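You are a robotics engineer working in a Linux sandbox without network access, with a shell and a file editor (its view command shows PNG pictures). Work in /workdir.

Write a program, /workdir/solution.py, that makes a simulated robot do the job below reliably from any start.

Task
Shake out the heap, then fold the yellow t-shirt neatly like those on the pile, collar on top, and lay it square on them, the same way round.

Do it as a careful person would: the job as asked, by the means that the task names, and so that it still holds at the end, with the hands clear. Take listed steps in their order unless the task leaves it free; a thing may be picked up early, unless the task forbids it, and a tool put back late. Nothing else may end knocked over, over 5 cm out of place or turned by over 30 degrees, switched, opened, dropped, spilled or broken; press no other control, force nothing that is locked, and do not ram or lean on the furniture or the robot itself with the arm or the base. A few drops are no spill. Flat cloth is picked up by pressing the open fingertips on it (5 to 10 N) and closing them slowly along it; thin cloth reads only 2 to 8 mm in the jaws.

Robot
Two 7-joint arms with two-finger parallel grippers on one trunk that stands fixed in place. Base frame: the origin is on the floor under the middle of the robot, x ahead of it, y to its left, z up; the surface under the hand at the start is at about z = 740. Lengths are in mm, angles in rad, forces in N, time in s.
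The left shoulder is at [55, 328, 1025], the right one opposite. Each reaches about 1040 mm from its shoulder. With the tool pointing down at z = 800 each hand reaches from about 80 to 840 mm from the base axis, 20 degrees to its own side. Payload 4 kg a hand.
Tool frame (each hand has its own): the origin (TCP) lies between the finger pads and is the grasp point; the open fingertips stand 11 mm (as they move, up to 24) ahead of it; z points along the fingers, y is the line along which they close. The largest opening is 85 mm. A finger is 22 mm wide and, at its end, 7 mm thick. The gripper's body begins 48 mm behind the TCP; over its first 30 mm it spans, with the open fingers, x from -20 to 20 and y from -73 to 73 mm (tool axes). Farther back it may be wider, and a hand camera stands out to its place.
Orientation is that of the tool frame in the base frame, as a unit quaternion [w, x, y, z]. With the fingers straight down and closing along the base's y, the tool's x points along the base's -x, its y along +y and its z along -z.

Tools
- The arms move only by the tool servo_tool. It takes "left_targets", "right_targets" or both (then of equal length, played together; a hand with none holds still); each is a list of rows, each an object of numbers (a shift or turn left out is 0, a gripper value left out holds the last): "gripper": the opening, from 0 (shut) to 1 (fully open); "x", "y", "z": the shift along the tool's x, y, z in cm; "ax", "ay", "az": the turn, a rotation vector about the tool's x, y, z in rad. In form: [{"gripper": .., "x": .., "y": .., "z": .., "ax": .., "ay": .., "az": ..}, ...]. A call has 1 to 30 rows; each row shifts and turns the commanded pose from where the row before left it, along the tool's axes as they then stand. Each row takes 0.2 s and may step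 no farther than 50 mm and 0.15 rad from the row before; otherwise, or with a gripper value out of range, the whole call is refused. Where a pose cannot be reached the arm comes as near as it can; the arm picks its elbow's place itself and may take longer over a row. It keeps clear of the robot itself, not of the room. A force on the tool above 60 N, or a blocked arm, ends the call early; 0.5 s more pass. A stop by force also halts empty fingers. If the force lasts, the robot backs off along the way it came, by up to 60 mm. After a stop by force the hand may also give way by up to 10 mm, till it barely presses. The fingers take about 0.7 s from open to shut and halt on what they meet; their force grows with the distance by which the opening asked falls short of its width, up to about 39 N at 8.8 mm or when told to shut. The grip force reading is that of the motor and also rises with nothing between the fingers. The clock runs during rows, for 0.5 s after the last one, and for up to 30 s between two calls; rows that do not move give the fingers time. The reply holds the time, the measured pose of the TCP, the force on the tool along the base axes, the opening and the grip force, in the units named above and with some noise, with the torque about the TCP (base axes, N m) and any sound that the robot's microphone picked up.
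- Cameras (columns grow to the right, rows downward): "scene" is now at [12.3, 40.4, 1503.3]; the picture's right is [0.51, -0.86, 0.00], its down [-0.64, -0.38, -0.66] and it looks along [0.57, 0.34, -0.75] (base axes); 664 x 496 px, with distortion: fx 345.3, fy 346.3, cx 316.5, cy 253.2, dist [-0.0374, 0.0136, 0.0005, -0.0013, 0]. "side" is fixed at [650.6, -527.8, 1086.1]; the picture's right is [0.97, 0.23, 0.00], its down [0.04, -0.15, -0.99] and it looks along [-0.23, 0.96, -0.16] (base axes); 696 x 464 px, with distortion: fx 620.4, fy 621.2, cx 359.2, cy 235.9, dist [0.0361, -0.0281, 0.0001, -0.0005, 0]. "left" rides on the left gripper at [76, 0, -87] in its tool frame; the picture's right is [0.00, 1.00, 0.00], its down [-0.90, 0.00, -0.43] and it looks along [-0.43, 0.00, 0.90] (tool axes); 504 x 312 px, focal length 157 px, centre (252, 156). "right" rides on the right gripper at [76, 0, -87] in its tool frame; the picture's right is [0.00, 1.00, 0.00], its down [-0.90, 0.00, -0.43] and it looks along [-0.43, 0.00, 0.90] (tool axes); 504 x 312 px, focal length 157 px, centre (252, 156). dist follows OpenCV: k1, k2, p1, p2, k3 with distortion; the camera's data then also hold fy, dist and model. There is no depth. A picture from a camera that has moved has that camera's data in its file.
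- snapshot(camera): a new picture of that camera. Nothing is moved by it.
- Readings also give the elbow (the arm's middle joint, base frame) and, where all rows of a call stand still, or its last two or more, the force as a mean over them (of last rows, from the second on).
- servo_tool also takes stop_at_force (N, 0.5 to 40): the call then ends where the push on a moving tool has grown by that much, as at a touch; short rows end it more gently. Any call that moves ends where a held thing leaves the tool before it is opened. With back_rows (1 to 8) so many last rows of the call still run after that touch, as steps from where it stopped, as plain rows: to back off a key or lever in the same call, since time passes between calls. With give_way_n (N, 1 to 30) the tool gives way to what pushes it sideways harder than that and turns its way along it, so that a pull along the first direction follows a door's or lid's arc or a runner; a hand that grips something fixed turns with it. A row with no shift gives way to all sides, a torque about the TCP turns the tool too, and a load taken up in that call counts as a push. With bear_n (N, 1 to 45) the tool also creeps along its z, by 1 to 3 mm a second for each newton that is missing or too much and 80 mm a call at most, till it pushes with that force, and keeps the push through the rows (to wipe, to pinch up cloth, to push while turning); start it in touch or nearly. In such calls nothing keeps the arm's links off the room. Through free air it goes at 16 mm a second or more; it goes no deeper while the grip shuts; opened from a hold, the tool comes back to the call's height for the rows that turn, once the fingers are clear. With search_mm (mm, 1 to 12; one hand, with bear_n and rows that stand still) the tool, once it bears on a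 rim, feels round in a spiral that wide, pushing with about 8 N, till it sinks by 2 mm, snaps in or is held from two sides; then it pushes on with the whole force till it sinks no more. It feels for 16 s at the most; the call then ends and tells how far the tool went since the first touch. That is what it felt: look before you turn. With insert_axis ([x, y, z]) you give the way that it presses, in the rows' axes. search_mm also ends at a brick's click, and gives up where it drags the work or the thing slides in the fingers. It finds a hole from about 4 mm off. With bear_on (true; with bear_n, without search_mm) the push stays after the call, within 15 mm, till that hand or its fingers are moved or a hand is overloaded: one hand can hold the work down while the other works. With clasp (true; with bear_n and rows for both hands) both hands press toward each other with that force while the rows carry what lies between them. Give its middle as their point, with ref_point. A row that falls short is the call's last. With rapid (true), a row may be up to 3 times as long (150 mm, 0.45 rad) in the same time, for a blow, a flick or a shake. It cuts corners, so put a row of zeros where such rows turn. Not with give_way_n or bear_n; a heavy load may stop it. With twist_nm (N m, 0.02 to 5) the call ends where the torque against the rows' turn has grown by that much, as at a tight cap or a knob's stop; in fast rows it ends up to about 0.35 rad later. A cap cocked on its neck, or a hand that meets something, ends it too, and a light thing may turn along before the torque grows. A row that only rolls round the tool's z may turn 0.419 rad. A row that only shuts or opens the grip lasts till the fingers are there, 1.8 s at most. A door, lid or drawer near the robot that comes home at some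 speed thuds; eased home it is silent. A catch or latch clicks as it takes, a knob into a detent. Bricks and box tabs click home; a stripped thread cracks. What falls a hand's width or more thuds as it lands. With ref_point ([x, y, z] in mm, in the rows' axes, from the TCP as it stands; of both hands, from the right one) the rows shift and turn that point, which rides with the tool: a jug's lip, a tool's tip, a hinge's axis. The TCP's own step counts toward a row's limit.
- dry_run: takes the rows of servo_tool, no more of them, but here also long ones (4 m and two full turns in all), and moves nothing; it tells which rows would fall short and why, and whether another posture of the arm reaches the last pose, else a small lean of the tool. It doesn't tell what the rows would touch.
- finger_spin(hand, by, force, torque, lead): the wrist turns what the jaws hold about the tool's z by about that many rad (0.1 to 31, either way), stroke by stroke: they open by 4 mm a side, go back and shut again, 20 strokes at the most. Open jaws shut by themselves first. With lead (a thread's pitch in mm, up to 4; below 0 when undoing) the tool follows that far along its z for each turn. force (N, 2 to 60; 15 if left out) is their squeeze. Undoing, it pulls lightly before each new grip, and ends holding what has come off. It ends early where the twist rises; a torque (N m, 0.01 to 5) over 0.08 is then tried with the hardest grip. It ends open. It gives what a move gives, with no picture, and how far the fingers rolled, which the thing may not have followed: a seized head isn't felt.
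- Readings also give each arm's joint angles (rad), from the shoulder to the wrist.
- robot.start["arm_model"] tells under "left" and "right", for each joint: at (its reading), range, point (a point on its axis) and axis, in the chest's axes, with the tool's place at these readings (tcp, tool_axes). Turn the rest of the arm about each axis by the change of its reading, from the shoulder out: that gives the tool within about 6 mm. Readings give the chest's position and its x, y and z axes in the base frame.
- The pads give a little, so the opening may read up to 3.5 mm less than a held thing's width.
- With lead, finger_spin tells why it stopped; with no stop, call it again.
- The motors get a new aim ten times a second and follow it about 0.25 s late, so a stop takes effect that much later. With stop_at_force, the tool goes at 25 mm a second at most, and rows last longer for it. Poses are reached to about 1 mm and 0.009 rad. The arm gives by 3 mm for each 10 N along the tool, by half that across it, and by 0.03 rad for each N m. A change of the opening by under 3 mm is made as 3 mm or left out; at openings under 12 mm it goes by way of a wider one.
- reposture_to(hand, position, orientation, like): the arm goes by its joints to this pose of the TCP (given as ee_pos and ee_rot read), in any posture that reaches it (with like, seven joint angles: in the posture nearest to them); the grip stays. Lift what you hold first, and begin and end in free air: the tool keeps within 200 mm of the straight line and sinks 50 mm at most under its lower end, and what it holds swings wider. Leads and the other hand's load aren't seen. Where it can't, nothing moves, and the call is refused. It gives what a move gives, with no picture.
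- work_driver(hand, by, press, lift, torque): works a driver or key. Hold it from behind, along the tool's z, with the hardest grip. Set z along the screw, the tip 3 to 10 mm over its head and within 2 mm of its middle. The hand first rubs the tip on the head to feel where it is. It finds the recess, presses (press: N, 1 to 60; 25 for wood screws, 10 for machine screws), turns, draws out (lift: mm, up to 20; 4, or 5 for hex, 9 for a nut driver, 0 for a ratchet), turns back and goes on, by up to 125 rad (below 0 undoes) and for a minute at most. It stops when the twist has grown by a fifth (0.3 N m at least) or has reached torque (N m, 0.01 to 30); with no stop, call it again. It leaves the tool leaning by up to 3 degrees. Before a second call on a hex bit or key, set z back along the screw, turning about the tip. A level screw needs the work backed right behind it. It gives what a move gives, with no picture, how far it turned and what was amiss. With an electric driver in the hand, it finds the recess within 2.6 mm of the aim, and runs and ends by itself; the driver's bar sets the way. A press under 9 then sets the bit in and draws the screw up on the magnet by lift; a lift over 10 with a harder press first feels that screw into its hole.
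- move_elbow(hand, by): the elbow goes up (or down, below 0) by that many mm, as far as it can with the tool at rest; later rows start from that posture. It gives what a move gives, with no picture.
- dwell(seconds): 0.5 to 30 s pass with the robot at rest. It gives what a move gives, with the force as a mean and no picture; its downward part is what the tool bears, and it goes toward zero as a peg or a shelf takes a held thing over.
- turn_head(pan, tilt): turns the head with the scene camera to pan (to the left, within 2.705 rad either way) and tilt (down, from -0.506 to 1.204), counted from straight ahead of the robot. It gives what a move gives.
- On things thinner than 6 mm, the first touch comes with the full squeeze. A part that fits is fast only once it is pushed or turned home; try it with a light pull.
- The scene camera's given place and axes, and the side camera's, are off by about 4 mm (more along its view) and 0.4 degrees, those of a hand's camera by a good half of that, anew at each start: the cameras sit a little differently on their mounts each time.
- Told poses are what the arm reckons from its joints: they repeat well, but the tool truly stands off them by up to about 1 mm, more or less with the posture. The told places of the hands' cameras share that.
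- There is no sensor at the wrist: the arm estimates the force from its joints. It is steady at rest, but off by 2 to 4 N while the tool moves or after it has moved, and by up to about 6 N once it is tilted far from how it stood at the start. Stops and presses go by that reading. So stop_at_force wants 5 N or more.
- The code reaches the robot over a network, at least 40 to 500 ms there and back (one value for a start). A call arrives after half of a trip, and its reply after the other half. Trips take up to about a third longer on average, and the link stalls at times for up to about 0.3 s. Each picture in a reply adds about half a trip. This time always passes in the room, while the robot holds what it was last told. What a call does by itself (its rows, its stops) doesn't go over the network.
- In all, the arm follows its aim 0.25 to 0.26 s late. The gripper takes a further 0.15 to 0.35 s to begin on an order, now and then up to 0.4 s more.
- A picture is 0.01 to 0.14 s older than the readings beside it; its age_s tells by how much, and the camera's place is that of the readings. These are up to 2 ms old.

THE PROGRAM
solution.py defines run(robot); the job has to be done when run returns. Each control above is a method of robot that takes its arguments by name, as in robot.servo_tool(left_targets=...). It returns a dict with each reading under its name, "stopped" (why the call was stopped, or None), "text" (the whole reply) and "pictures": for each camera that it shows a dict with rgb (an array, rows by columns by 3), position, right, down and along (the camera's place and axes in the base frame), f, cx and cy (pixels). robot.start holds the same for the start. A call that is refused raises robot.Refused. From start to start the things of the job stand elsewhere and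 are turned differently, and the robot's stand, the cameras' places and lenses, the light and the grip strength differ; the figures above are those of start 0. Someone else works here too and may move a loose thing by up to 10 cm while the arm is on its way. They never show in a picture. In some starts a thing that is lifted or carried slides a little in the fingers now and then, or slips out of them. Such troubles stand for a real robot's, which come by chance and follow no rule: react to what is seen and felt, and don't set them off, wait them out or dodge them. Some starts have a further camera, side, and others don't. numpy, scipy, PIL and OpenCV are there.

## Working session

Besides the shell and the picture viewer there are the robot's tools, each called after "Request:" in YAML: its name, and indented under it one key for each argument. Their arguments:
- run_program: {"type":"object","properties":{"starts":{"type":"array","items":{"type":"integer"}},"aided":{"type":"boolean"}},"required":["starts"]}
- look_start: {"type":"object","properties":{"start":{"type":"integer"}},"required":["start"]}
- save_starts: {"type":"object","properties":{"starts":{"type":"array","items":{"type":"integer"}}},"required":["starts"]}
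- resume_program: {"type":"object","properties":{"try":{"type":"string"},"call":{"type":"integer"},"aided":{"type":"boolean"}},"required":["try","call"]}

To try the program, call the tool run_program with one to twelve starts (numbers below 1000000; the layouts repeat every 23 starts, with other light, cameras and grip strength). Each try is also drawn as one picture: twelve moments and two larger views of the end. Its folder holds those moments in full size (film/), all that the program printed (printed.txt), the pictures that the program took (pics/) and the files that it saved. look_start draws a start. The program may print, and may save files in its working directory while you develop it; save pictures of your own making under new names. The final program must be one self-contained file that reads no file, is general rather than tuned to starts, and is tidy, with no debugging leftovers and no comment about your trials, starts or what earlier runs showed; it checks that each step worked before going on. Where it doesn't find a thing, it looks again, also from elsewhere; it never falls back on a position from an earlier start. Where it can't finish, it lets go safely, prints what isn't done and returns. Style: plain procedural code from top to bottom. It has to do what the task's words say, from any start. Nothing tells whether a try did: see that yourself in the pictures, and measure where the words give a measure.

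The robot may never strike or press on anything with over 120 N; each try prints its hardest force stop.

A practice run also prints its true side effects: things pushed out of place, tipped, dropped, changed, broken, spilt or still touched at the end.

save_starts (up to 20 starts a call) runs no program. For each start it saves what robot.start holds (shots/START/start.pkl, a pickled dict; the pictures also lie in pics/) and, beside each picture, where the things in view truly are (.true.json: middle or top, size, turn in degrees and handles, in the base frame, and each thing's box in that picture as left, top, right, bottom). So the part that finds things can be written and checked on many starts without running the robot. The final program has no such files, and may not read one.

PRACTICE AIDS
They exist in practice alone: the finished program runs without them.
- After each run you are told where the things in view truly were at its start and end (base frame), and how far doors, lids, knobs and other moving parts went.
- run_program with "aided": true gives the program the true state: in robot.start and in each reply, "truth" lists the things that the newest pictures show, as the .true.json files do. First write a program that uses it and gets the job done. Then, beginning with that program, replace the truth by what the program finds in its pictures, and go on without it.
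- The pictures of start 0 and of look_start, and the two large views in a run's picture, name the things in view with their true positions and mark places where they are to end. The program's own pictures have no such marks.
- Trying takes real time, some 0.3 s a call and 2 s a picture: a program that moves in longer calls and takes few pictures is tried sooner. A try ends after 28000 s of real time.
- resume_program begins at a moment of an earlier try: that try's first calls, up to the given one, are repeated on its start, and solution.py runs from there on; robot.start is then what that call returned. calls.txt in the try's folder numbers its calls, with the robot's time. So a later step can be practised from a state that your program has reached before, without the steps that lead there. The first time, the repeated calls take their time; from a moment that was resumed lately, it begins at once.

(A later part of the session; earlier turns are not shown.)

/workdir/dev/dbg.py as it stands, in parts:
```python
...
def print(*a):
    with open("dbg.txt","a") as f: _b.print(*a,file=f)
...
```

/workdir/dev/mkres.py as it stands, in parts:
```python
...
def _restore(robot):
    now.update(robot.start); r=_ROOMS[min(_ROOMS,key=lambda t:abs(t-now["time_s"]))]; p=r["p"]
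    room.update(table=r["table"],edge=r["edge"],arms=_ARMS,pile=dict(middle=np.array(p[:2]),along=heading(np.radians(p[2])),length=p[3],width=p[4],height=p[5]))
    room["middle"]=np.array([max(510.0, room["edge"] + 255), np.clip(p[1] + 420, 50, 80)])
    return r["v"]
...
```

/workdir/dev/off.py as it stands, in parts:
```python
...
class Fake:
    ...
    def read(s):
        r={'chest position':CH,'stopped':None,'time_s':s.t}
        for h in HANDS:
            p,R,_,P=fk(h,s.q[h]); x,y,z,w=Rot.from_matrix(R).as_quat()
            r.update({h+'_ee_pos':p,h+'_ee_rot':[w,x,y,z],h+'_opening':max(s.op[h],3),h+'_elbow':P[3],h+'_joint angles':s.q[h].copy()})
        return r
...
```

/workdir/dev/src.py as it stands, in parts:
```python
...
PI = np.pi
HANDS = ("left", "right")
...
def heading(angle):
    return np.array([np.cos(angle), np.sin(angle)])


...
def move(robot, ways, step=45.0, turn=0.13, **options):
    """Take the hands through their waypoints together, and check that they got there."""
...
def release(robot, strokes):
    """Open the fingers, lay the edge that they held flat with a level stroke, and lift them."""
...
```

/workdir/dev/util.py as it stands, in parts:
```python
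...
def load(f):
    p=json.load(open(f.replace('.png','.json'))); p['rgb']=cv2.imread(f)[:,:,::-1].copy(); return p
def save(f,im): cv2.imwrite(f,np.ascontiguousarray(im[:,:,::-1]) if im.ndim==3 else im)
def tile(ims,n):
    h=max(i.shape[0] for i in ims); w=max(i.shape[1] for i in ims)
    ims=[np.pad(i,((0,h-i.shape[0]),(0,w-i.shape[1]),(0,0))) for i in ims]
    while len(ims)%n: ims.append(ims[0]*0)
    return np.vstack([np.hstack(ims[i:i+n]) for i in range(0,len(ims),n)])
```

```bash
cd /workdir; cat dev/dbg.py; cat dev/mk.sh; cat dev/rep.sh; cat dev/sum.sh; cat dev/maps.py; cat dev/fin.py; ls runs | tail -20; ls runs/032_start53 | head -30
```

```text
# ======== development wrapper
import time as _time, pickle as _pickle
_T0=_time.time(); _N=[0]; _LAST={}; _LOG=[]; _LIMIT=float("@LIMIT@")
import builtins as _b, traceback as _tb
def print(*a):
    with open("dbg.txt","a") as f: _b.print(*a,file=f)
np.set_printoptions(precision=1,suppress=True,linewidth=200)
def _short(x):
    if isinstance(x,dict):
        if "mask" in x: return f"patch(area={x['area']:.0f},mid={x['middle']})"
        if "rgb" in x: return "pic"
        return "{"+", ".join(f"{k}:{_short(v)}" for k,v in x.items())+"}"
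    if isinstance(x,np.ndarray):
        if x.shape==(2,) and abs(np.linalg.norm(x)-1)<1e-3: return f"<{np.degrees(angle_of(x)):.1f}>"
        return str(x) if x.size<5 else "arr"
    if isinstance(x,(list,tuple)): return "["+", ".join(map(_short,x))+"]"
    if isinstance(x,float): return f"{x:.2f}"
    return str(x) if isinstance(x,(int,str,np.bool_,type(None))) else ""
def _img(name):
    cv2.imwrite(name,np.ascontiguousarray(_LAST["im"][::-1,::-1,::-1]))
def _px(p): return (int((p[1]+900)/CELL),int((p[0]-100)/CELL))
def _trace(name,enter=False):
    f=globals()[name]
    def g(*a,**k):
        if enter: print(f"[{now['time_s']:.0f}s {_time.time()-_T0:.0f}r #{len(_LOG)}] {name}",_short(a[1:]))
        if name=="pinch" and "im" in _LAST:
            for e,i,R in a[1].values(): cv2.line(_LAST["im"],_px(e),_px(e+27*i),(255,0,0),2)
            _img(_LAST["name"])
        r=f(*a,**k)
        if name=="top_view": _LAST["im"]=r.clip(0,255).astype(np.uint8); return r
        if name in("shirt_in","pile_in"):
            if name=="shirt_in" and r:
                for p in r["outline"][::3]: _LAST["im"][_px(p)[::-1]]=(0,0,255)
            _N[0]+=1; _LAST["name"]=f"map{_N[0]:02d}_{now['time_s']:.0f}s_{name[:4]}{len(a[0])}.jpg"; _img(_LAST["name"])
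        if name=="pinch": print("     ",{h:(now[h+"_opening"],now[h+"_finger_force"]) for h in a[1]})
        if not enter: print("    ",name,"->",_short(r))
        return r
    globals()[name]=g
for _n in "top_view shirt_in pile_in hem_of flat_frame box_of table_edge taut_half middle_line height_at shows_emblem lies_neatly".split(): _trace(_n)
for _n in "pinch lay_strip spread open_heap lay_by_hem fold_side fold_in_half lay_on_pile take_by_crease take_off_pile let_go".split(): _trace(_n,True)
class _Stop(BaseException): pass
class _Proxy:
    def __init__(s,r): s.r=r; s.start=r.start; s.Refused=r.Refused; s.last=None
    def __getattr__(s,n):
        def g(**k):
            if now["time_s"]>_LIMIT: raise _Stop()
            r=getattr(s.r,n)(**k)
            _LOG.append((n,k,{a:b for a,b in r.items() if a!="pictures"}))
            ex=[l for l in r["text"].split("\n") if not l.startswith(("left_","right_","chest","head","time_s","taken","stops so far","hardest press")) and "allow a turn" not in l]
            if ex: print("      !",len(_LOG),n,ex)
            if n=="snapshot":
                for t in r.get("truth",[]):
                    if t["name"]=="yellow t-shirt":
                        x=str({a:np.array(t[a]).astype(int).tolist() if a!="lies_open" else t[a] for a in("own_corners","neck","top_z","lies_open")})
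                        if x!=s.last: print("      truth",x)
                        s.last=x
            return r
        return g
_run=run
def run(robot):
    p=_Proxy(robot)
    try:
        _run(p)
    except _Stop: print("STOPPED by dev limit")
    except Exception: print(_tb.format_exc())
    finally:
        _pickle.dump(_LOG,open("log.pkl","wb"))
        room.pop("arms",0); print("room",_short(room),"max elbow y",max(l[2]["left_elbow"][1] for l in _LOG if "left_elbow" in l[2]),"real",round(_time.time()-_T0))
#!/bin/bash
cd /workdir; cat dev/src.py $2 > solution.py; sed "s/@LIMIT@/${1:-400}/" dev/dbg.py >> solution.py; python3 -c "import solution"; date
#!/bin/bash
cd /workdir/dev; date
./sum.sh $1 110 | sed -E 's/@[0-9]+#[0-9]+//g; s/open_heap lay_strip/H/g; s/lay_by_hem/hem/g; s/fold_side fold_side fold_in_half take_by_crease lay_on_pile let_go/FOLD/g; s/Done: .*/Done/' | paste - -
grep -H "overhang" ../runs/$1*/dbg.txt | sed -E 's/.*start//; s/.dbg.txt:overhang//'; grep -ho "max elbow y [0-9]*" ../runs/$1*/dbg.txt | sort | tail -1; python3 fin.py $1
#!/bin/bash
# compact per-start story
cd /workdir/runs
for d in $(ls -d $1_start* | sort -V); do echo "== $d"; grep -E "^\[|Setback|^ +!|Error|Not done|Done|not done" $d/dbg.txt | grep -v "pinch\|learn_room\|as much as was asked" | sed -E 's/^\[([0-9]+)s [0-9]+r #([0-9]+)\] ([a-z_]+).*/\3@\1#\2/; s/^ +//; s/out of reach, approached as far as the arm can/OOR/; s/; the commanded pose is now the measured one//' | cut -c1-${2:-170} | tr '\n' ' '; echo; done
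from util import *
import glob,sys
# maps.py RUN pattern ncols [x0 x1 y0 y1] : tile of map pictures over starts
run,pat,n=sys.argv[1],sys.argv[2],int(sys.argv[3])
x0,x1,y0,y1=map(int,sys.argv[4:8]) if len(sys.argv)>7 else (220,860,-340,420)
ims=[]
for d in sorted(glob.glob(f'/workdir/runs/{run}*')):
    fs=sorted(glob.glob(d+'/map*.jpg'))
    fs=eval('fs['+pat+']') if ':' in pat else [f for f in fs if any(k in f.split('/')[-1] for k in pat.split(','))]
    for f in fs:
        im=cv2.imread(f)[:,:,::-1]
        im=im[(1100-x1)//2:(1100-x0)//2,(700-y1)//2:(700-y0)//2].copy()
        cv2.putText(im,d.split('start')[-1]+' '+f.split('/')[-1][3:-4],(3,12),0,0.42,(255,0,0)); ims.append(im)
save('/workdir/dev/o.png',tile(ims,n))
from hi import *
import sys,src
ims=[]
for d in sorted(glob.glob(f'/workdir/runs/{sys.argv[1]}_*'),key=lambda s:int(s.split('start')[1])):
    t=open(d+'/dbg.txt').read(); L=pickle.load(open(d+'/log.pkl','rb'))
    for mm in re.finditer(r'#(\d+)\] lay_on_pile',t):
        nx=[i+1 for i,l in enumerate(L) if l[0]=='snapshot' and i+1>int(mm[1])]
        if not nx: continue
        m=re.findall(r'box_of -> \{middle:\[ *(\S+) +(\S+?) *\], along:<(\S+)>.*\n +pile_in',t[:mm.start()])[-1]; x,y,a=map(float,m); a=src.heading(np.radians(a))
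        f=pics_at(d,nx[0])[-1]; p=load(f); S=1.0; W=150
        U,V=np.meshgrid(np.arange(W,-W,-S),np.arange(W-15,-W+15,-S),indexing='ij'); P=np.array([x+3,y-1])+U[...,None]*a+V[...,None]*src.left_of(a)
        uv=project(p,np.dstack([P,U*0+792])).astype('f4')-.5; im=cv2.remap(p['rgb'],uv[...,0],uv[...,1],cv2.INTER_CUBIC)
        cv2.rectangle(im,(int((W-15-94.5)/S),int((W-114.5)/S)),(int((W-15+94.5)/S),int((W+114.5)/S)),(255,0,0)); cv2.putText(im,d.split('start')[1]+'#'+mm[1],(3,14),0,0.5,(255,0,0)); ims.append(im)
save('o.png',tile(ims,6))
024_start48
025_start32
026_start48
027_start32
028_start48
029_start48
030_start48
031_start48
032_start46
032_start50
032_start53
032_start55
032_start56
032_start58
032_start60
032_start61
032_start63
032_start65
032_start68
032_start71
calls.txt
dbg.txt
film
film.png
log.pkl
map01_32s_pile1.jpg
map02_44s_pile1.jpg
map03_47s_shir1.jpg
map04_47s_pile1.jpg
map05_50s_shir3.jpg
map06_83s_shir1.jpg
map07_113s_shir1.jpg
map08_142s_shir1.jpg
map09_142s_pile1.jpg
map10_146s_shir3.jpg
map11_181s_shir1.jpg
map12_181s_pile1.jpg
map13_184s_shir3.jpg
map14_218s_shir2.jpg
map15_249s_shir1.jpg
map16_280s_shir1.jpg
map17_280s_pile1.jpg
map18_284s_shir3.jpg
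map19_319s_shir1.jpg
map20_319s_pile1.jpg
map21_322s_shir3.jpg
map22_357s_shir2.jpg
map23_388s_shir1.jpg
map24_418s_shir1.jpg
map25_418s_pile1.jpg
```

```bash
cd /workdir; bash dev/sum.sh 032 2>&1 | head -80
```

```text
== 032_start46
open_heap@48#22 lay_strip@60#27 spread@87#34 lay_by_hem@114#46 fold_side@148#60 fold_side@165#69 fold_in_half@181#78 take_by_crease@206#89 lay_on_pile@226#95 let_go@240#99 Done: the shirt lies folded on the pile. 
== 032_start50
open_heap@50#22 lay_strip@62#27 spread@87#34 lay_by_hem@114#46 fold_side@150#60 fold_side@168#69 fold_in_half@186#78 take_by_crease@213#89 lay_on_pile@233#95 let_go@248#99 Done: the shirt lies folded on the pile. 
== 032_start53
open_heap@50#22 lay_strip@64#27 lay_strip@96#36 spread@120#43 spread@155#59 lay_by_hem@184#71 open_heap@218#85 lay_strip@229#90 spread@256#97 spread@294#113 lay_by_hem@322#125 open_heap@357#139 lay_strip@369#144 spread@395#151 lay_by_hem@421#163 fold_side@459#177 fold_side@477#186 fold_in_half@495#195 take_by_crease@522#206 lay_on_pile@543#212 let_go@557#216 take_off_pile@577#222 lay_strip@593#228 let_go@608#231 
== 032_start55
open_heap@48#22 lay_strip@59#27 spread@82#34 lay_by_hem@107#46 open_heap@138#60 lay_strip@149#65 spread@174#72 spread@210#88 lay_by_hem@235#100 fold_side@267#114 fold_side@283#123 fold_in_half@298#132 take_by_crease@320#143 lay_on_pile@338#149 let_go@350#153 Done: the shirt lies folded on the pile. 
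== 032_start56
open_heap@46#22 lay_strip@57#27 spread@81#34 lay_by_hem@103#46 fold_side@135#60 Setback: a side fold is not straight let_go@149#69 open_heap@161#78 lay_strip@171#83 spread@195#90 spread@226#106 open_heap@251#118 lay_strip@260#123 spread@284#130 spread@318#146 lay_by_hem@343#158 fold_side@373#172 fold_side@390#181 fold_in_half@405#190 take_by_crease@428#201 lay_on_pile@448#207 let_go@462#211 Done: the shirt lies folded on the pile. 
== 032_start58
open_heap@46#22 lay_strip@56#27 spread@80#34 lay_by_hem@104#46 fold_side@135#60 fold_side@151#69 fold_in_half@166#78 take_by_crease@187#89 lay_on_pile@207#95 let_go@220#99 Done: the shirt lies folded on the pile. 
== 032_start60
open_heap@45#22 lay_strip@55#27 spread@80#34 lay_by_hem@103#46 fold_side@134#60 fold_side@149#69 fold_in_half@165#78 take_by_crease@190#89 lay_on_pile@208#95 let_go@221#99 Done: the shirt lies folded on the pile. 
== 032_start61
open_heap@48#22 lay_strip@60#27 spread@86#34 lay_by_hem@110#46 fold_side@141#60 fold_side@157#69 fold_in_half@174#78 Setback: the folded shirt is not the size of those on the pile let_go@200#89 open_heap@213#98 lay_strip@225#103 lay_strip@258#112 spread@284#119 lay_by_hem@310#131 fold_side@343#145 fold_side@360#154 fold_in_half@375#163 take_by_crease@399#174 lay_on_pile@417#180 let_go@431#184 Done: the shirt lies folded on the pile. 
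== 032_start63
open_heap@49#22 lay_strip@62#27 lay_strip@93#36 spread@116#43 spread@154#59 lay_by_hem@180#71 fold_side@213#85 fold_side@229#94 fold_in_half@246#103 take_by_crease@271#114 lay_on_pile@292#120 let_go@306#124 take_off_pile@326#130 lay_strip@341#136 let_go@355#139 open_heap@371#148 lay_strip@382#153 lay_strip@413#162 lay_strip@443#171 spread@471#178 open_heap@493#190 lay_strip@505#195 spread@532#202 spread@565#218 lay_by_hem@592#230 
== 032_start65
open_heap@47#22 lay_strip@59#27 spread@83#34 lay_by_hem@108#46 fold_side@142#60 fold_side@157#69 fold_in_half@173#78 take_by_crease@197#89 lay_on_pile@217#95 let_go@232#99 Done: the shirt lies folded on the pile. 
== 032_start68
open_heap@50#22 lay_strip@61#27 lay_strip@93#36 spread@117#43 lay_by_hem@140#55 open_heap@171#69 lay_strip@180#74 spread@205#81 lay_by_hem@227#93 fold_side@259#107 fold_side@275#116 fold_in_half@289#125 take_by_crease@314#136 lay_on_pile@332#142 let_go@346#146 Done: the shirt lies folded on the pile. 
== 032_start71
! 1 move_elbow ['left hand OOR: row 1'] open_heap@48#23 lay_strip@61#28 spread@89#35 lay_by_hem@116#47 fold_side@151#61 fold_side@171#70 fold_in_half@188#79 take_by_crease@215#90 lay_on_pile@235#96 let_go@252#100 take_off_pile@272#106 lay_strip@289#112 let_go@304#115 open_heap@321#124 lay_strip@334#129 lay_strip@366#138 spread@394#145 open_heap@421#157 lay_strip@434#162 spread@460#169 spread@497#185 open_heap@528#197 lay_strip@540#202 spread@568#209 spread@605#225 
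```

```bash
cd /workdir/dev; python3 - <<'E'
from util import *
import glob,re
ims=[]
x0,x1,y0,y1=200,900,-340,420
for d,ts in (("032_start53",(184,218,322,357)),("032_start55",(107,138)),("032_start68",(140,171)),("032_start56",(103,135,149)),("032_start61",(141,157,174,200))):
    for f in sorted(glob.glob(f'/workdir/runs/{d}/map*shir[23].jpg')):
        t=int(re.search(r'_(\d+)s_',f)[1])
        if any(abs(t-a)<=1 for a in ts):
            im=cv2.imread(f)[:,:,::-1]
            im=im[(1100-x1)//2:(1100-x0)//2,(700-y1)//2:(700-y0)//2].copy()
            cv2.putText(im,d.split('start')[-1]+' '+f.split('/')[-1][3:-4],(3,12),0,0.42,(255,0,0)); ims.append(im)
save('/workdir/dev/o.png',tile(ims,4))
E
```

```text
(no output)
```

View /workdir/dev/o.png

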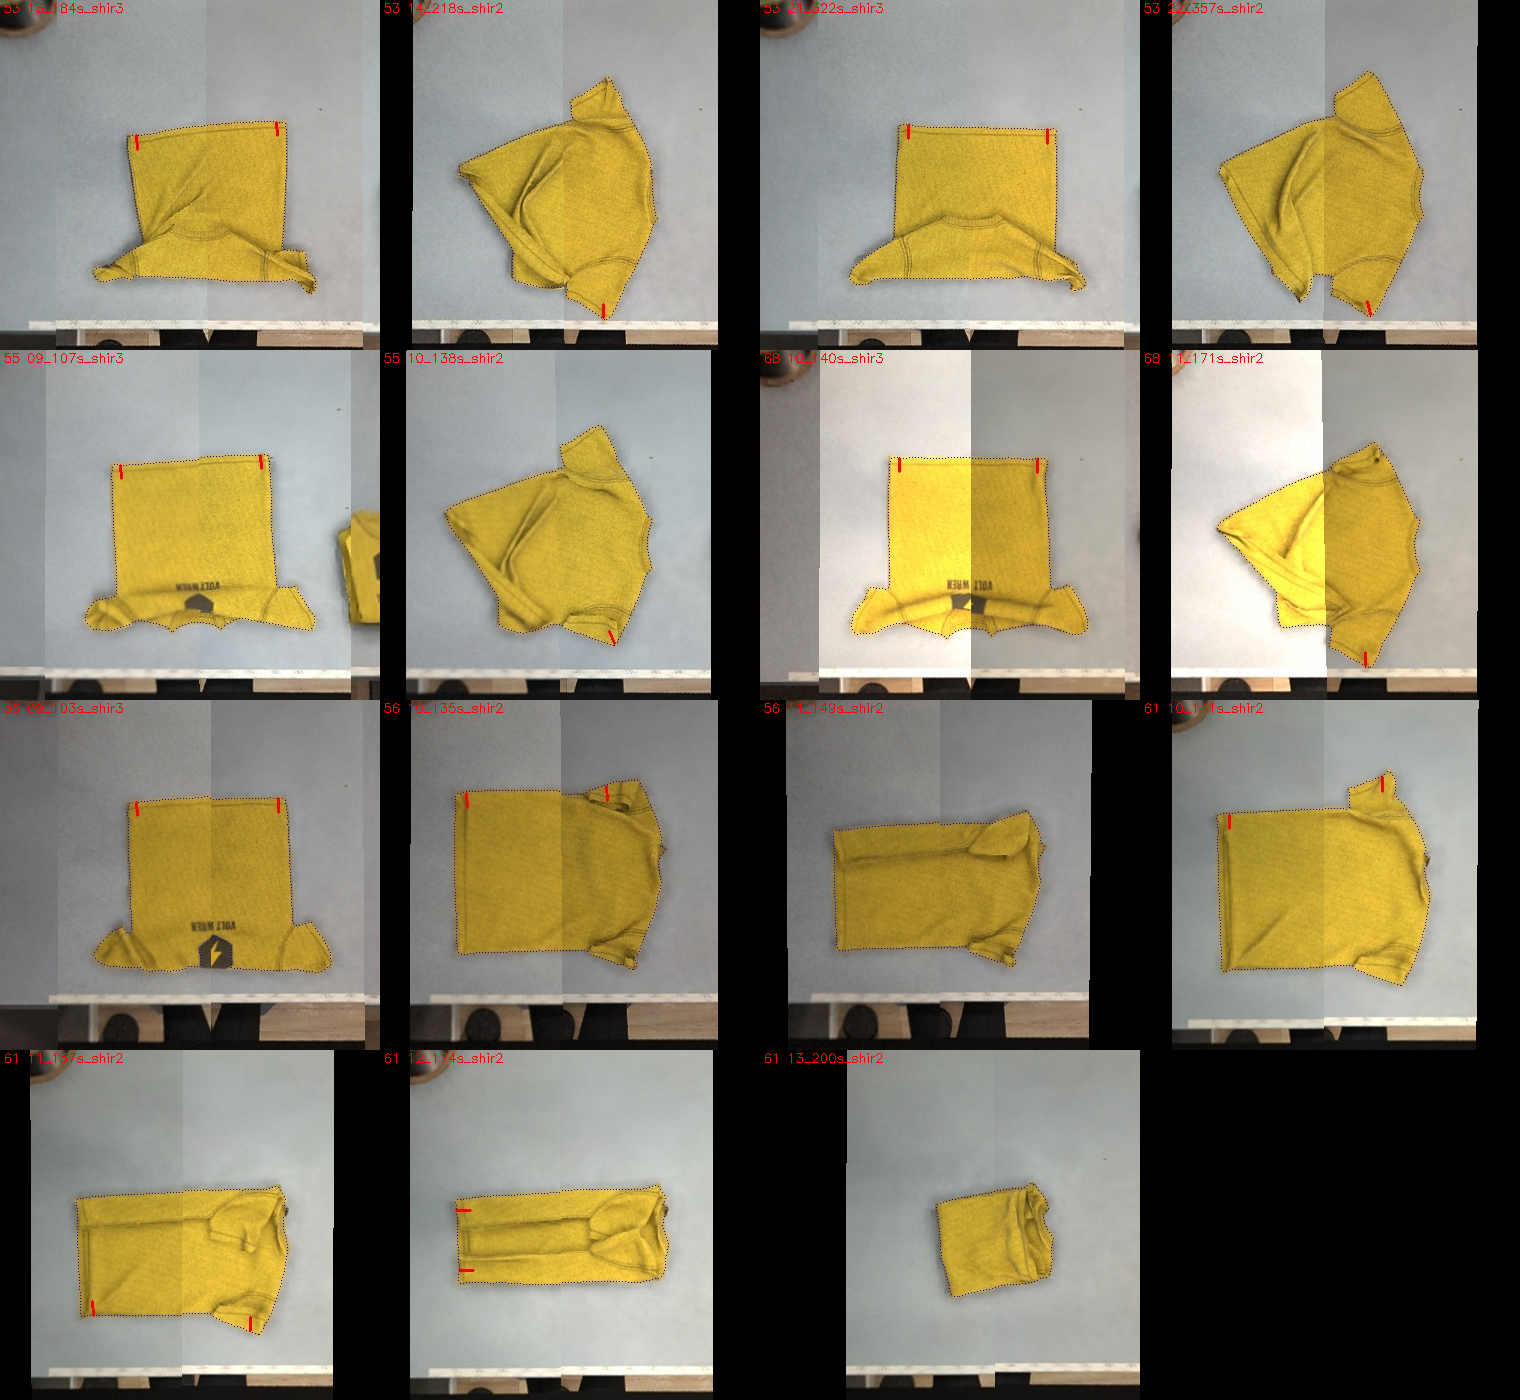

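```bash
cd /workdir/dev; python3 - <<'E'
import pickle,re,glob,numpy as np
for d in sorted(glob.glob('/workdir/runs/032_*'))+sorted(glob.glob('/workdir/runs/023_*')):
    t=open(d+'/dbg.txt').read(); L=pickle.load(open(d+'/log.pkl','rb'))
    for m in re.finditer(r'#(\d+)\] lay_by_hem',t):
        n=int(m[1]); s=[]
        em=re.search(r'shows_emblem -> (\w+)',t[m.end():])
        for l in L[n+2:n+11]:
            if l[0]=='servo_tool':
                r=l[2]; s.append(f"{r['left_opening']:.1f}/{r['right_opening']:.1f}")
        def tip(r,h):
            from scipy.spatial.transform import Rotation as R
            w,x,y,z=r[h+'_ee_rot']; return np.array(r[h+'_ee_pos'])+24*R.from_quat([x,y,z,w]).as_matrix()[:,2]
        try: r=L[n+3][2]; dd=np.linalg.norm(tip(r,'left')-tip(r,'right'))
        except Exception: dd=0
        print(d[-11:],n,em and em[1],round(dd),' '.join(s[1:]))
E
```

```text
032_start46 46 True 280 2.4/2.0 2.4/2.0 2.4/2.0 2.4/2.0 2.4/2.0 19.6/20.0 19.6/20.0
032_start50 46 True 281 2.6/2.9 2.6/2.9 2.6/2.9 2.6/2.6 2.6/2.9 20.5/19.5 20.5/19.5
032_start53 71 True 282 3.0/2.3 3.0/2.3 3.0/2.3 3.4/2.3 3.4/2.3 20.5/20.5 20.5/20.5
032_start53 125 True 279 2.7/2.3 2.7/2.3 2.7/2.3 2.7/2.3 2.7/2.3 19.8/20.5 19.8/20.5
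032_start53 163 True 289 2.7/1.9 2.7/1.9 2.7/1.9 2.7/1.9 2.7/1.9 19.8/20.1 19.8/20.1
032_start55 46 True 281 4.0/1.9 3.7/1.6 4.0/1.6 2.8/1.6 2.8/1.6 19.5/19.5 19.5/19.5
032_start55 100 True 280 4.0/2.5 3.7/2.5 3.7/2.5 3.7/2.5 3.7/2.5 19.5/20.5 19.5/20.5
032_start56 46 True 283 3.1/4.4 2.4/4.1 2.4/4.1 2.4/4.1 2.0/4.1 20.1/20.1 20.1/20.1
032_start56 158 True 283 3.7/2.4 3.1/2.4 3.1/2.4 3.1/2.4 3.1/2.4 20.4/20.4 20.4/20.4
032_start58 46 True 274 2.5/2.5 2.5/2.5 2.5/2.5 2.5/2.5 2.5/2.5 19.4/20.5 19.4/20.5
032_start60 46 True 284 2.0/2.0 2.0/2.0 2.0/2.0 2.0/2.0 2.0/2.0 20.0/20.0 20.0/20.0
032_start61 46 True 287 2.7/1.9 2.7/1.9 2.7/1.9 2.7/1.9 2.7/1.9 20.1/20.1 20.1/20.1
032_start61 131 True 286 3.4/2.3 3.0/2.3 3.0/2.3 3.0/2.3 3.4/2.3 20.5/20.5 20.5/20.5
032_start63 71 True 280 2.3/2.3 2.3/2.3 2.3/2.3 2.3/2.3 2.3/2.3 20.5/20.5 20.5/20.5
032_start63 230 True 274 2.6/3.6 2.6/3.6 2.6/3.6 2.6/3.3 2.6/3.3 20.1/20.5 20.1/20.5
032_start65 46 True 278 2.8/2.3 2.8/2.3 2.8/2.3 2.8/2.3 2.8/2.3 20.0/19.6 20.0/19.6
032_start68 55 True 276 2.9/2.9 2.9/2.9 2.9/2.9 2.9/2.9 2.9/2.9 19.5/19.5 19.5/19.5
032_start68 93 True 280 2.6/2.9 2.6/2.9 2.6/2.9 2.6/2.9 2.6/2.9 19.5/19.5 19.5/19.5
032_start71 47 True 279 2.7/2.0 2.3/2.0 2.3/2.0 2.3/2.0 2.3/2.0 19.5/19.9 19.5/19.9
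023_start24 46 True 276 2.5/2.5 2.5/2.5 2.5/2.5 2.5/2.5 2.5/2.5 20.5/20.5 20.5/20.5
023_start27 46 True 284 4.0/4.3 4.0/4.0 4.0/4.0 3.6/4.0 4.0/4.0 20.2/20.2 20.2/20.2
023_start27 163 True 282 4.0/2.5 3.6/2.5 3.6/2.5 3.6/2.5 3.6/2.5 19.4/20.5 19.4/20.5
023_start29 46 True 280 3.0/2.3 2.7/2.3 2.7/2.3 2.7/2.3 2.7/2.3 19.8/20.5 19.8/20.5
023_start29 60 True 276 3.0/4.2 3.0/3.4 3.0/3.4 3.0/3.4 3.0/3.4 20.1/19.8 20.1/19.8
023_start31 46 True 282 4.3/2.3 4.3/2.3 4.3/2.3 3.9/2.0 3.9/2.0 19.9/19.9 19.9/19.9
023_start32 46 True 286 2.7/2.1 2.7/2.1 2.7/2.1 2.7/2.1 2.7/2.1 19.9/19.9 19.9/19.9
023_start35 46 True 281 3.1/2.5 3.1/2.5 3.1/2.5 3.1/2.5 3.1/2.5 19.9/20.4 19.9/20.4
023_start36 46 True 277 4.0/3.6 4.0/2.4 4.0/2.4 4.0/2.4 4.0/2.4 20.0/19.6 20.0/19.6
023_start37 46 True 280 2.4/2.4 2.4/1.9 2.4/1.9 2.4/1.9 2.4/2.4 20.3/20.3 20.3/20.3
023_start41 46 True 281 2.7/2.4 2.4/2.4 2.4/2.4 2.4/2.4 2.4/2.4 19.6/20.4 19.6/20.4
023_start42 47 True 284 3.2/4.0 2.8/4.0 2.8/4.0 2.8/4.0 3.2/4.0 20.0/20.0 20.0/20.0
023_start42 183 True 271 0.0/4.0 46.0/4.0 0.0/4.0 44.8/45.2 44.8/45.2
023_start42 238 True 273 2.8/2.4 2.8/2.4 2.8/2.4 2.8/2.4 2.4/2.4 19.6/20.4 19.6/20.4
023_start43 46 True 280 2.3/4.0 2.3/3.6 2.3/3.6 2.3/3.2 2.3/3.2 20.3/20.3 20.3/20.3
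023_start48 46 True 283 3.1/2.1 3.1/2.1 3.1/2.1 2.8/2.1 3.1/2.1 19.9/19.9 19.9/19.9
```

```bash
cd /workdir/dev; grep -n -A12 "^def release" src_023.py; grep -n -A24 "^def lay_by_hem" src_023.py; cat st2.py; cat x_rooms.py | head -30; cat x_test.py; cat mkres.py
```

```text
308:def release(robot, strokes, length=35.0):
309-    """Open the fingers, stroke the edge that they held flat the given way, and lift them."""
310-    ways = {}
311-    for hand, way in strokes.items():
312-        way = np.append(way, 0)
313-        here = tip(hand) + 17 * max(rotation(hand)[:, 2] @ way, 0) * UP
314-        ways[hand] = [(here + 2 * way, None, 20), (here + 4 * way,), (here + 6 * way,), (here + length / 2 * way + 2 * UP,),
315-                      (here + length * way + 6 * UP,), (here + (length + 5) * way + 45 * UP,)]
316-    move(robot, ways)
317-
318-
319-def shake(robot, hands, across, drop=90.0):
320-    """Jerk the hanging shirt down and up, then to and fro."""
707:def lay_by_hem(robot, hem):
708-    """Hang the shirt from its hem corners, shake it and lay it out on its front with the hem to the left."""
709-    facing = angle_of(max(hem["up"], -hem["up"], key=lambda way: way @ (hem["middle"] * [1, -1])))
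710-    grips = {hand: pointing_down(-SIDE[hand] * (PI / 2 - 0.2)) for hand in HANDS}
711-    set_elbows(robot, 0.0, 0.4)
712-    pinch(robot, {hand: (hem["middle"] + SIDE[hand] * (hem["half"] - 19) * left_of(heading(facing)), hem["up"],
713-                         turned(facing * UP) @ grips[hand]) for hand in HANDS}, approach=35)
714-    middle, half, facing = pair_now()
715-    centre, near_hand = room["middle"], [0.4 * max(SIDE[hand] * np.sin(facing), 0) for hand in HANDS]
716-    lift = [(middle + 30 * hem["up"], 110, facing, 0, near_hand),
717-            ((middle + 120 * hem["up"] + centre) / 2, 330, 0.7 * facing, 0, near_hand), (centre, 540, 0, 0.5, UPRIGHT)]
718-    move(robot, pair_way(lift, half, grips))
719-    shake(robot, HANDS, heading(0), drop=0)
720-    facing = -PI / 2 if shows_emblem(take(robot, "scene")) else PI / 2
721-    turn = [(centre + [0, -100], 480, facing / 2, 0.28, (0.28, 0)), (centre + [0, -230], 440, facing, 0, (0.5, 0.2))]
722-    lay = [(centre + [0, dy], height, facing, 0, inward) for dy, height, inward in
723-           ((-190, 370, (0.5, 0.2)), (-20, 215, (0.3, 0.45)), (140, 35, (0.1, 0.45)), (175, 8, (0, 0.38)), (185, 6, (0, 0.3)))]
724-    for stations in (turn, lay):
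725-        move(robot, pair_way(stations, half + 2, grips))
726-    release(robot, {hand: heading(PI / 2) for hand in HANDS}, 50)
727-    move(robot, {"right": [(tip("right") + [0, -200, 80],)]})
728-
729-
730-def frame_points(shirt, frame):
731-    """The shirt's cells as distances from its middle line and from its hem."""
from hi import *
import sys,src
# st2.py RUN step nth ncols ylo yhi z scale : hi-res mosaics of the survey just before step
run,step,nth,n,ylo,yhi,z,S=sys.argv[1:9]; ims=[]; S=float(S); xw=float(sys.argv[9]) if len(sys.argv)>9 else 130
for r in run.split(','):
 for d in sorted(glob.glob(f'/workdir/runs/{r}'+('_*' if len(r)==3 else '')),key=lambda s:int(s.split('start')[1])):
    t=open(d+'/dbg.txt').read(); ms=list(re.finditer(r'#(\d+)\] '+step+r' ',t))
    for m in (ms if nth=='all' else ms[int(nth):][:1]):
        mid=np.array(re.findall(r'shirt_in -> patch\(area=\d+,mid=\[(.*?)\]',t[:m.start()])[-1].split(),float)
        ps=[load(f) for f in pics_at(d,int(m[1]))[-2:]]
        X,Y=np.meshgrid(np.arange(mid[0]+xw,mid[0]-xw,-S),np.arange(mid[1]+float(yhi),mid[1]+float(ylo),-S),indexing='ij'); P=np.dstack([X,Y,X*0+740+float(z)])
        im=np.zeros(P.shape,'u1'); best=np.full(X.shape,1e9)
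        for p in ps:
            uv=project(p,P).astype('f4')-.5; dist=np.linalg.norm(P-p['position'],axis=2); ok=(dist<best)&(uv[...,1]>1)&(uv[...,1]<170)
            im[ok]=cv2.remap(p['rgb'],uv[...,0],uv[...,1],cv2.INTER_CUBIC)[ok]; best[ok]=dist[ok]
        g=im.astype('f4'); im=np.clip(g+1.2*(g-cv2.GaussianBlur(g,(0,0),8)),0,255).astype('u1')
        cv2.putText(im,d.split('start')[1]+'#'+m[1],(3,14),0,0.5,(255,0,0)); ims.append(im)
save('o.png',tile(ims,int(n)))

_ROOMS={136.0: {'table': 739.9, 'edge': 352.0, 'p': [590.2, -461.9, -5.7, 215.25, 180.91, 40.80000000000007], 'v': 'side'}, 210.2: {'table': 740.0, 'edge': 238.0, 'p': [447.2, -358.0, 8.3, 215.47, 180.58, 40.700000000000045], 'v': 'carry'}}
_ARMS={'left': {'at': [-1.94447, -0.70372, -1.04912, 2.06612, -0.59812, 1.49086, -2.06839], 'range': [[-3.05433, 3.05433], [-2.19911, 2.19911], [-3.05433, 3.05433], [0.03491, 2.53073], [-3.05433, 3.05433], [-2.04204, 2.04204], [-3.05433, 3.05433]], 'point': [[60.0, 330.0, -128.4], [55.0, 328.0, 0.0], [98.8, 199.0, 160.4], [152.9, 69.5, 317.2], [256.6, 249.3, 297.3], [307.2, 342.0, 288.9], [307.5, 342.1, 121.5]], 'axis': [[0.0, 0.0, -1.0], [-0.931, -0.365, 0.0], [0.2362, -0.6024, 0.7624], [-0.7052, 0.4335, 0.561], [0.4759, 0.876, -0.0786], [-0.8787, 0.4773, -0.0003], [0.0008, 0.0008, -1.0]], 'slides': [False, False, False, False, False, False, False], 'tcp': [307.6, 342.2, -20.6], 'tool_axes': [[-1.0, 0.0001, -0.0008], [0.0001, 1.0, 0.0008], [0.0008, 0.0008, -1.0]]}, 'right': {'at': [0.81996, 0.39375, -0.00279, 1.43344, 0.00105, 1.31371, 2.31832], 'range': [[-3.05433, 3.05433], [-2.19911, 2.19911], [-3.05433, 3.05433], [0.03491, 2.53073], [-3.05433, 3.05433], [-2.04204, 2.04204], [-3.05433, 3.05433]], 'point': [[60.0, -330.0, -128.4], [63.9, -333.7, 0.0], [123.7, -279.0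, 194.3], [174.1, -215.6, 388.6], [306.5, -63.5, 335.7], [376.1, 11.7, 308.8], [376.0, 11.9, 141.4]], 'axis': [[0.0, 0.0, 1.0], [-0.7312, 0.6822, 0.0], [-0.2618, -0.2805, -0.9235], [-0.7329, 0.6803, 0.0011], [-0.6579, -0.7091, 0.2537], [-0.7331, 0.6801, 0.0], [-0.0004, -0.0005, 1.0]], 'slides': [False, False, False, False, False, False, False], 'tcp': [376.1, 12.0, -0.7], 'tool_axes': [[-1.0, 0.0004, -0.0004], [0.0004, 1.0, 0.0005], [0.0004, 0.0005, -1.0]]}}
def _restore(robot):
    now.update(robot.start); r=_ROOMS[min(_ROOMS,key=lambda t:abs(t-now["time_s"]))]; p=r["p"]
    room.update(table=r["table"],edge=r["edge"],arms=_ARMS,pile=dict(middle=np.array(p[:2]),along=heading(np.radians(p[2])),length=p[3],width=p[4],height=p[5]))
    room["middle"]=np.array([max(510.0, room["edge"] + 255), np.clip(p[1] + 420, 50, 80)])
    return r["v"]

def run(robot):
    v=_restore(robot)
    if v=="side":
        shirt=survey(robot,[room["middle"]]); frame=flat_frame(shirt,hem_of(shirt)); shirt=fold_side(robot,shirt,frame,1); shirt=fold_side(robot,shirt,frame,-1); fold_in_half(robot,shirt,frame); return
    shirt=survey(robot,[room["middle"]+[10,-110]],14.0)
    up=middle_line(shirt,shirt["middle"],heading(-PI/2),-80,60)["up"]; packet=dict(shirt,**box_of(shirt,up))
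    grips=take_by_crease(robot,packet)
    lay_on_pile(robot,packet,grips); let_go(robot); lies_neatly(robot)
"""mkres.py RUN_startN:call[:variant] ... -> x_rooms.py"""
import sys,re,pickle,numpy as np
from fit import S0
R={}
for a in sys.argv[1:]:
    d,c,v=(a.split(':')+[''])[:3]; c=int(c); t=open(f'/workdir/runs/{d}/dbg.txt').read(); L=pickle.load(open(f'/workdir/runs/{d}/log.pkl','rb'))
    m=list(map(float,re.findall(r'box_of -> \{middle:\[ *(\S+) +(\S+?) *\], along:<(\S+)>, length:(\S+), width:(\S+),',t)[1]))
    z=[float(x) for x in re.findall(r'height_at -> (\S+)',t)]
    r=L[c-1][2]; assert 'left_ee_pos' in r
    R[r['time_s']]=dict(table=z[0],edge=float(re.search(r'table_edge -> (\S+)',t)[1]),p=m+[z[1]-z[0]],v=v)
open('x_rooms.py','w').write(f'''
_ROOMS={R!r}
_ARMS={S0['arm_model']!r}
def _restore(robot):
    now.update(robot.start); r=_ROOMS[min(_ROOMS,key=lambda t:abs(t-now["time_s"]))]; p=r["p"]
    room.update(table=r["table"],edge=r["edge"],arms=_ARMS,pile=dict(middle=np.array(p[:2]),along=heading(np.radians(p[2])),length=p[3],width=p[4],height=p[5]))
    room["middle"]=np.array([max(510.0, room["edge"] + 255), np.clip(p[1] + 420, 50, 80)])
    return r["v"]
''')
```

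```bash
cd /workdir; sed -n 46,61p runs/032_start55/calls.txt | cut -c1-150; cd dev; python3 - <<'E'
import pickle,numpy as np
from scipy.spatial.transform import Rotation as R
np.set_printoptions(precision=1,suppress=True)
for d,n in (('032_start55',46),('032_start55',100),('032_start53',71),('032_start68',55),('032_start46',46)):
    L=pickle.load(open(f'/workdir/runs/{d}/log.pkl','rb'))
    print(d)
    for i in range(n+8,n+12):
        r=L[i][2]
        if 'left_ee_rot' not in r: continue
        def tip(h):
            w,x,y,z=r[h+'_ee_rot']; return np.array(r[h+'_ee_pos'])+24*R.from_quat([x,y,z,w]).as_matrix()[:,2]
        print(i+1,r['time_s'],tip('left'),tip('right'),r['right_opening'],r['right_wrist_force'],r['left_wrist_force'])
E
ls /workdir/runs/032_start55/film
```

```text
46 107.3 s snapshot
47 108.9 s reposture_to
48 111.6 s reposture_to
49 114.2 s servo_tool
50 116.5 s servo_tool
51 120.1 s servo_tool
52 122.7 s servo_tool
53 122.8 s snapshot
54 126.5 s servo_tool
55 130.5 s servo_tool
56 132.3 s servo_tool
57 134.7 s servo_tool
58 138.1 s servo_tool
59 138.2 s snapshot
60 138.4 s snapshot
61 140.1 s reposture_to
032_start55
55 130.5 [655.2 247.9 745.2] [365.  247.8 746.6] 1.6 [-0.6, -3.1, 1.4] [-0.1, 1.4, 1.6]
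56 132.3 [654.8 304.8 789.4] [364.2 303.  795.3] 19.5 [-0.2, 0.4, 1.1] [-0.2, 0.8, -0.2]
57 134.7 [655.4 303.4 790.3] [364.2 103.9 874.3] 19.5 [-1.5, -2.2, 2.4] [0.8, 2.0, 1.4]
58 138.1 [508.4 249.2 997.8] [ 509.9 -122.2  999.1] 19.5 [0.3, -1.3, 2.2] [-0.1, 1.0, -0.8]
032_start55
109 258.1 [653.6 250.5 747.1] [367.1 247.8 746.6] 2.5 [-1.0, -1.7, 4.8] [-0.5, 1.0, 0.1]
110 260.7 [653.5 305.7 791.7] [366.8 303.2 794.9] 20.5 [0.5, -1.1, 1.8] [0.2, 2.4, -0.3]
111 263.1 [653.4 305.8 791.7] [365.9 104.4 875.3] 20.5 [-0.3, 0.0, 0.3] [0.0, 2.1, -0.6]
112 267.2 [510.  249.7 998.7] [ 509.6 -122.7  999.5] 20.5 [-1.9, 0.7, -0.4] [0.5, 1.7, -1.6]
032_start53
80 210.5 [653.  234.2 745.2] [366.1 233.4 746.1] 2.3 [0.7, -0.2, 2.5] [-1.2, -1.8, 2.6]
81 212.5 [652.  290.4 788.9] [365.2 289.6 794.6] 20.5 [1.2, 1.2, -0.7] [0.3, -0.7, 0.0]
82 214.3 [653.1 290.2 789.6] [365.3  89.8 875.6] 20.5 [0.0, 1.5, -0.8] [0.2, 2.3, 2.7]
83 218.1 [509.3 236.  998.7] [ 510.2 -135.5  999.9] 20.5 [1.0, -0.3, 0.3] [0.8, -0.1, 0.0]
032_start68
64 162.6 [648.6 236.8 746.4] [368.1 234.9 746.7] 2.9 [-1.7, 1.0, 1.6] [0.6, 1.4, 2.5]
65 165.2 [649.  292.7 790.6] [368.7 290.2 796.6] 19.5 [-1.2, 1.2, 0.9] [-1.9, 3.0, 0.3]
66 166.7 [649.  292.8 790.6] [367.7  90.1 875.9] 19.5 [-1.8, 1.0, 0.5] [-1.7, 3.4, -0.3]
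67 170.9 [508.8 236.6 999.1] [ 511.4 -135.8 1000. ] 19.5 [-2.2, 0.8, 1.3] [-1.1, 4.0, -0.2]
032_start46
55 139.4 [654.3 233.  744.9] [369.9 234.3 747.1] 2.0 [1.8, -2.8, -0.1] [-1.1, 0.3, 1.6]
56 142.2 [654.1 288.5 789.3] [368.9 289.4 795.6] 20.0 [1.5, -0.2, -2.0] [1.0, 1.3, 0.3]
57 144.5 [654.1 288.8 789.2] [368.8  90.9 875.6] 20.0 [0.3, 0.3, -1.7] [1.4, 2.2, 0.4]
58 148.0 [509.4 234.1 998.9] [ 510.5 -136.9  999.6] 20.0 [-1.4, 1.9, -2.8] [0.8, -0.8, 0.5]
00_0s.png
01_33s.png
02_45s.png
03_69s.png
04_86s.png
05_112s.png
06_130s.png
07_171s.png
08_207s.png
09_248s.png
10_298s.png
11_369s.png
```

```bash
cd /workdir/dev; python3 mkres.py 032_start55:55:rel 032_start68:64:rel; cat > x_test.py <<'E'

def run(robot):
    v=_restore(robot)
    def snap(tag):
        for c in ("scene","right"):
            cv2.imwrite(f"v_{tag}_{c}.png",robot.snapshot(camera=c)["pictures"][c]["rgb"][...,::-1])
    snap(0)
    release(robot, {hand: 50 * heading(PI / 2) for hand in HANDS})
    snap(1)
    move(robot, {"right": [(tip("right") + [0, -100, 40],)]})
    snap(2)
E
./mk.sh 900 "dev/x_rooms.py dev/x_test.py"
```

```text
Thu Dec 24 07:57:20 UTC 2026
```

Request:
resume_program:
  try: "032_start55"
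  call: 55

```text
start 55: the program ran to its end; ended at 136 s after 8 calls; force stops 0; side effects: tee is still touched; picture: runs/033_start55/film.png
truly, at the start (base frame, mm): yellow t-shirt middle [585.0, 441.0, 772.0], its own corners (two of the hem, then the upper outer ends) [[555.0, 515.0, 741.0], [586.0, 449.0, 741.0], [508.0, 362.0, 741.0], [639.0, 518.0, 741.0]], the middle of its top edge [591.0, 355.0, 745.0], 20% lying open
truly, at the end (base frame, mm): yellow t-shirt middle [505.0, 75.0, 748.0], its own corners (two of the hem, then the upper outer ends) [[349.0, 186.0, 836.0], [627.0, 302.0, 756.0], [737.0, -29.0, 744.0], [354.0, -53.0, 764.0]], the middle of its top edge [510.0, -116.0, 742.0], 81% lying open; yellow filament spool middle [930.0, 501.0, 830.0], turned -105.0 degrees; black filament spool middle [930.0, 505.0, 770.0], turned -65.0 degrees
```

```bash
cd /workdir/dev; python3 - <<'E'
from util import *
d='/workdir/runs/033_start55/'
ims=[cv2.resize(cv2.imread(d+f'v_{t}_scene.png')[130:380,60:460,::-1],(640,400),interpolation=cv2.INTER_CUBIC) for t in range(3)]
ims+=[cv2.resize(cv2.imread(d+f'v_{t}_right.png')[112:312,92:412,::-1],(640,400),interpolation=cv2.INTER_CUBIC) for t in range(3)]
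save('o.png',tile(ims,3))
E
```

```text
(no output)
```

View /workdir/dev/o.png

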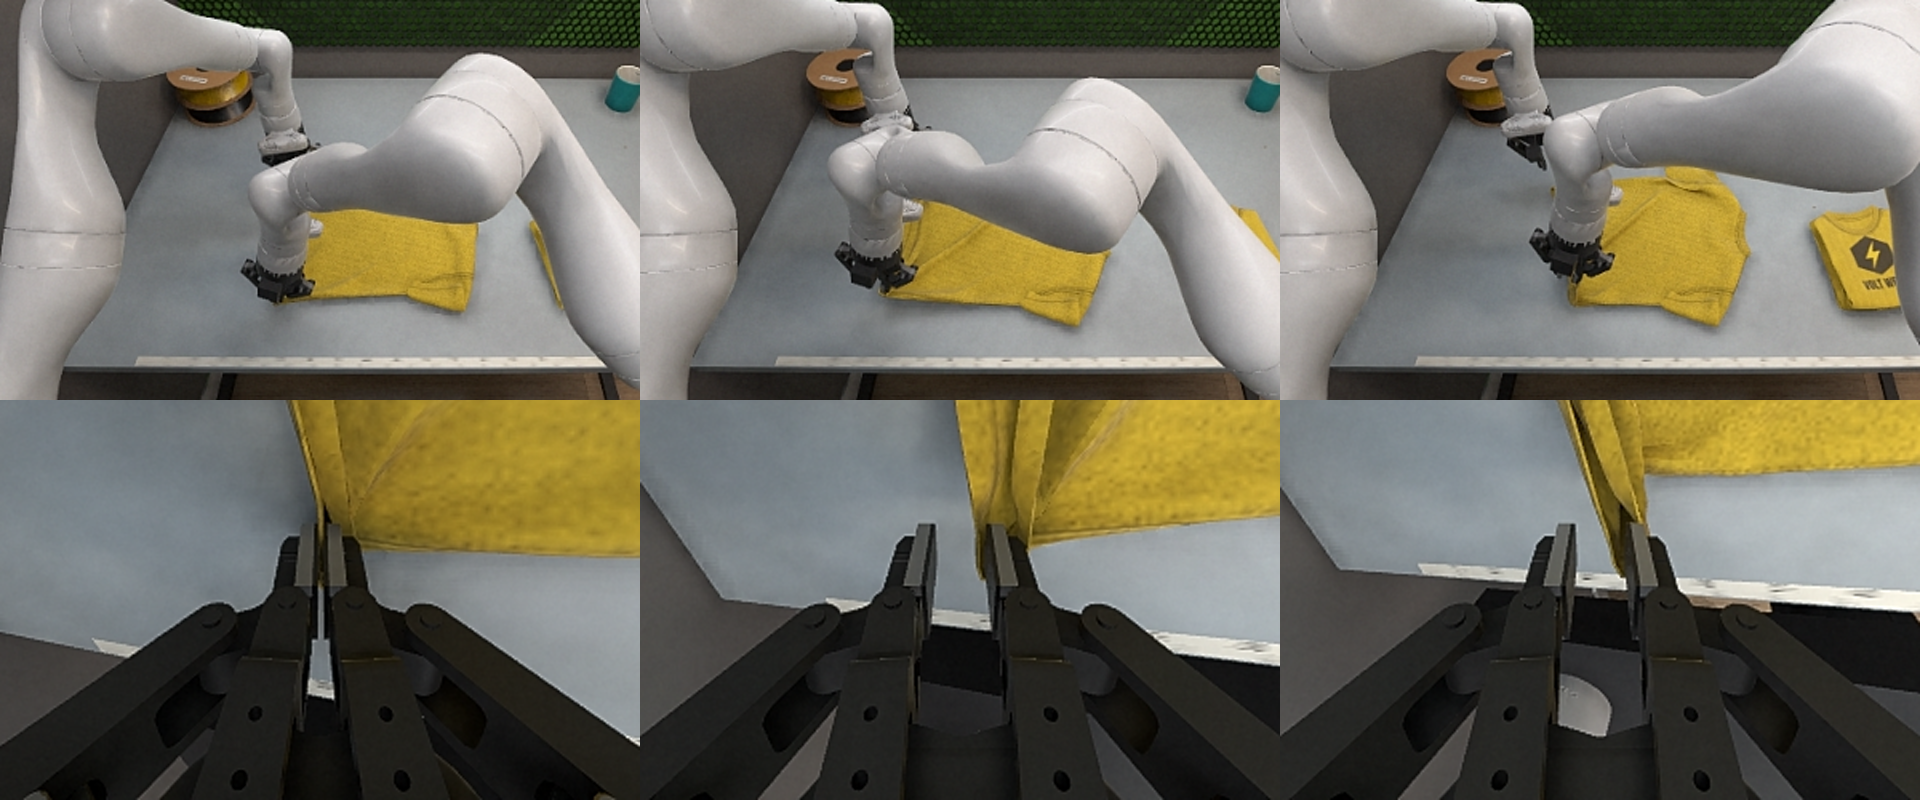

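```bash
cd /workdir/dev; cat > x_test.py <<'E'

def run(robot):
    v=_restore(robot)
    n=[0]
    def snap():
        cv2.imwrite(f"v_{n[0]}_right.png",robot.snapshot(camera="right")["pictures"]["right"]["rgb"][...,::-1]); n[0]+=1
    here=tip("right")
    for w in ([(here,None,20)]*4, [(here+[0,6,5],None,20)],[(here+[0,25,7],None,20)],[(here+[0,50,11],None,20)],[(here+[0,60,11],None,50)]*3,[(here+[0,66,50],None,50)]):
        move(robot,{"right":w}); snap()
E
./mk.sh 900 "dev/x_rooms.py dev/x_test.py"
cat > vv.py <<'E'
from util import *
import sys,glob
ims=[]
for r in sys.argv[1:]:
    ims+=[cv2.resize(cv2.imread(f)[122:242,172:332,::-1],(320,240),interpolation=cv2.INTER_CUBIC) for f in sorted(glob.glob(f'/workdir/runs/{r}_*/v_*_right.png'))]
save('o.png',tile(ims,6))
E
```

```text
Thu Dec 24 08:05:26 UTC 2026
```

Request:
resume_program:
  try: "032_start55"
  call: 55

```text
start 55: the program ran to its end; ended at 138 s after 12 calls; force stops 0; side effects: tee is still touched; picture: runs/034_start55/film.png
truly, at the start (base frame, mm): yellow t-shirt middle [585.0, 441.0, 772.0], its own corners (two of the hem, then the upper outer ends) [[555.0, 515.0, 741.0], [586.0, 449.0, 741.0], [508.0, 362.0, 741.0], [639.0, 518.0, 741.0]], the middle of its top edge [591.0, 355.0, 745.0], 20% lying open
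truly, at the end (base frame, mm): yellow t-shirt middle [514.0, 74.0, 748.0], its own corners (two of the hem, then the upper outer ends) [[346.0, 279.0, 797.0], [671.0, 248.0, 745.0], [736.0, -35.0, 741.0], [357.0, -55.0, 764.0]], the middle of its top edge [511.0, -121.0, 742.0], 86% lying open; black filament spool middle [930.0, 505.0, 770.0], turned -65.0 degrees; yellow filament spool middle [930.0, 501.0, 830.0], turned -105.0 degrees
```

```bash
cd /workdir/dev; python3 vv.py 034
```

```text
(no output)
```

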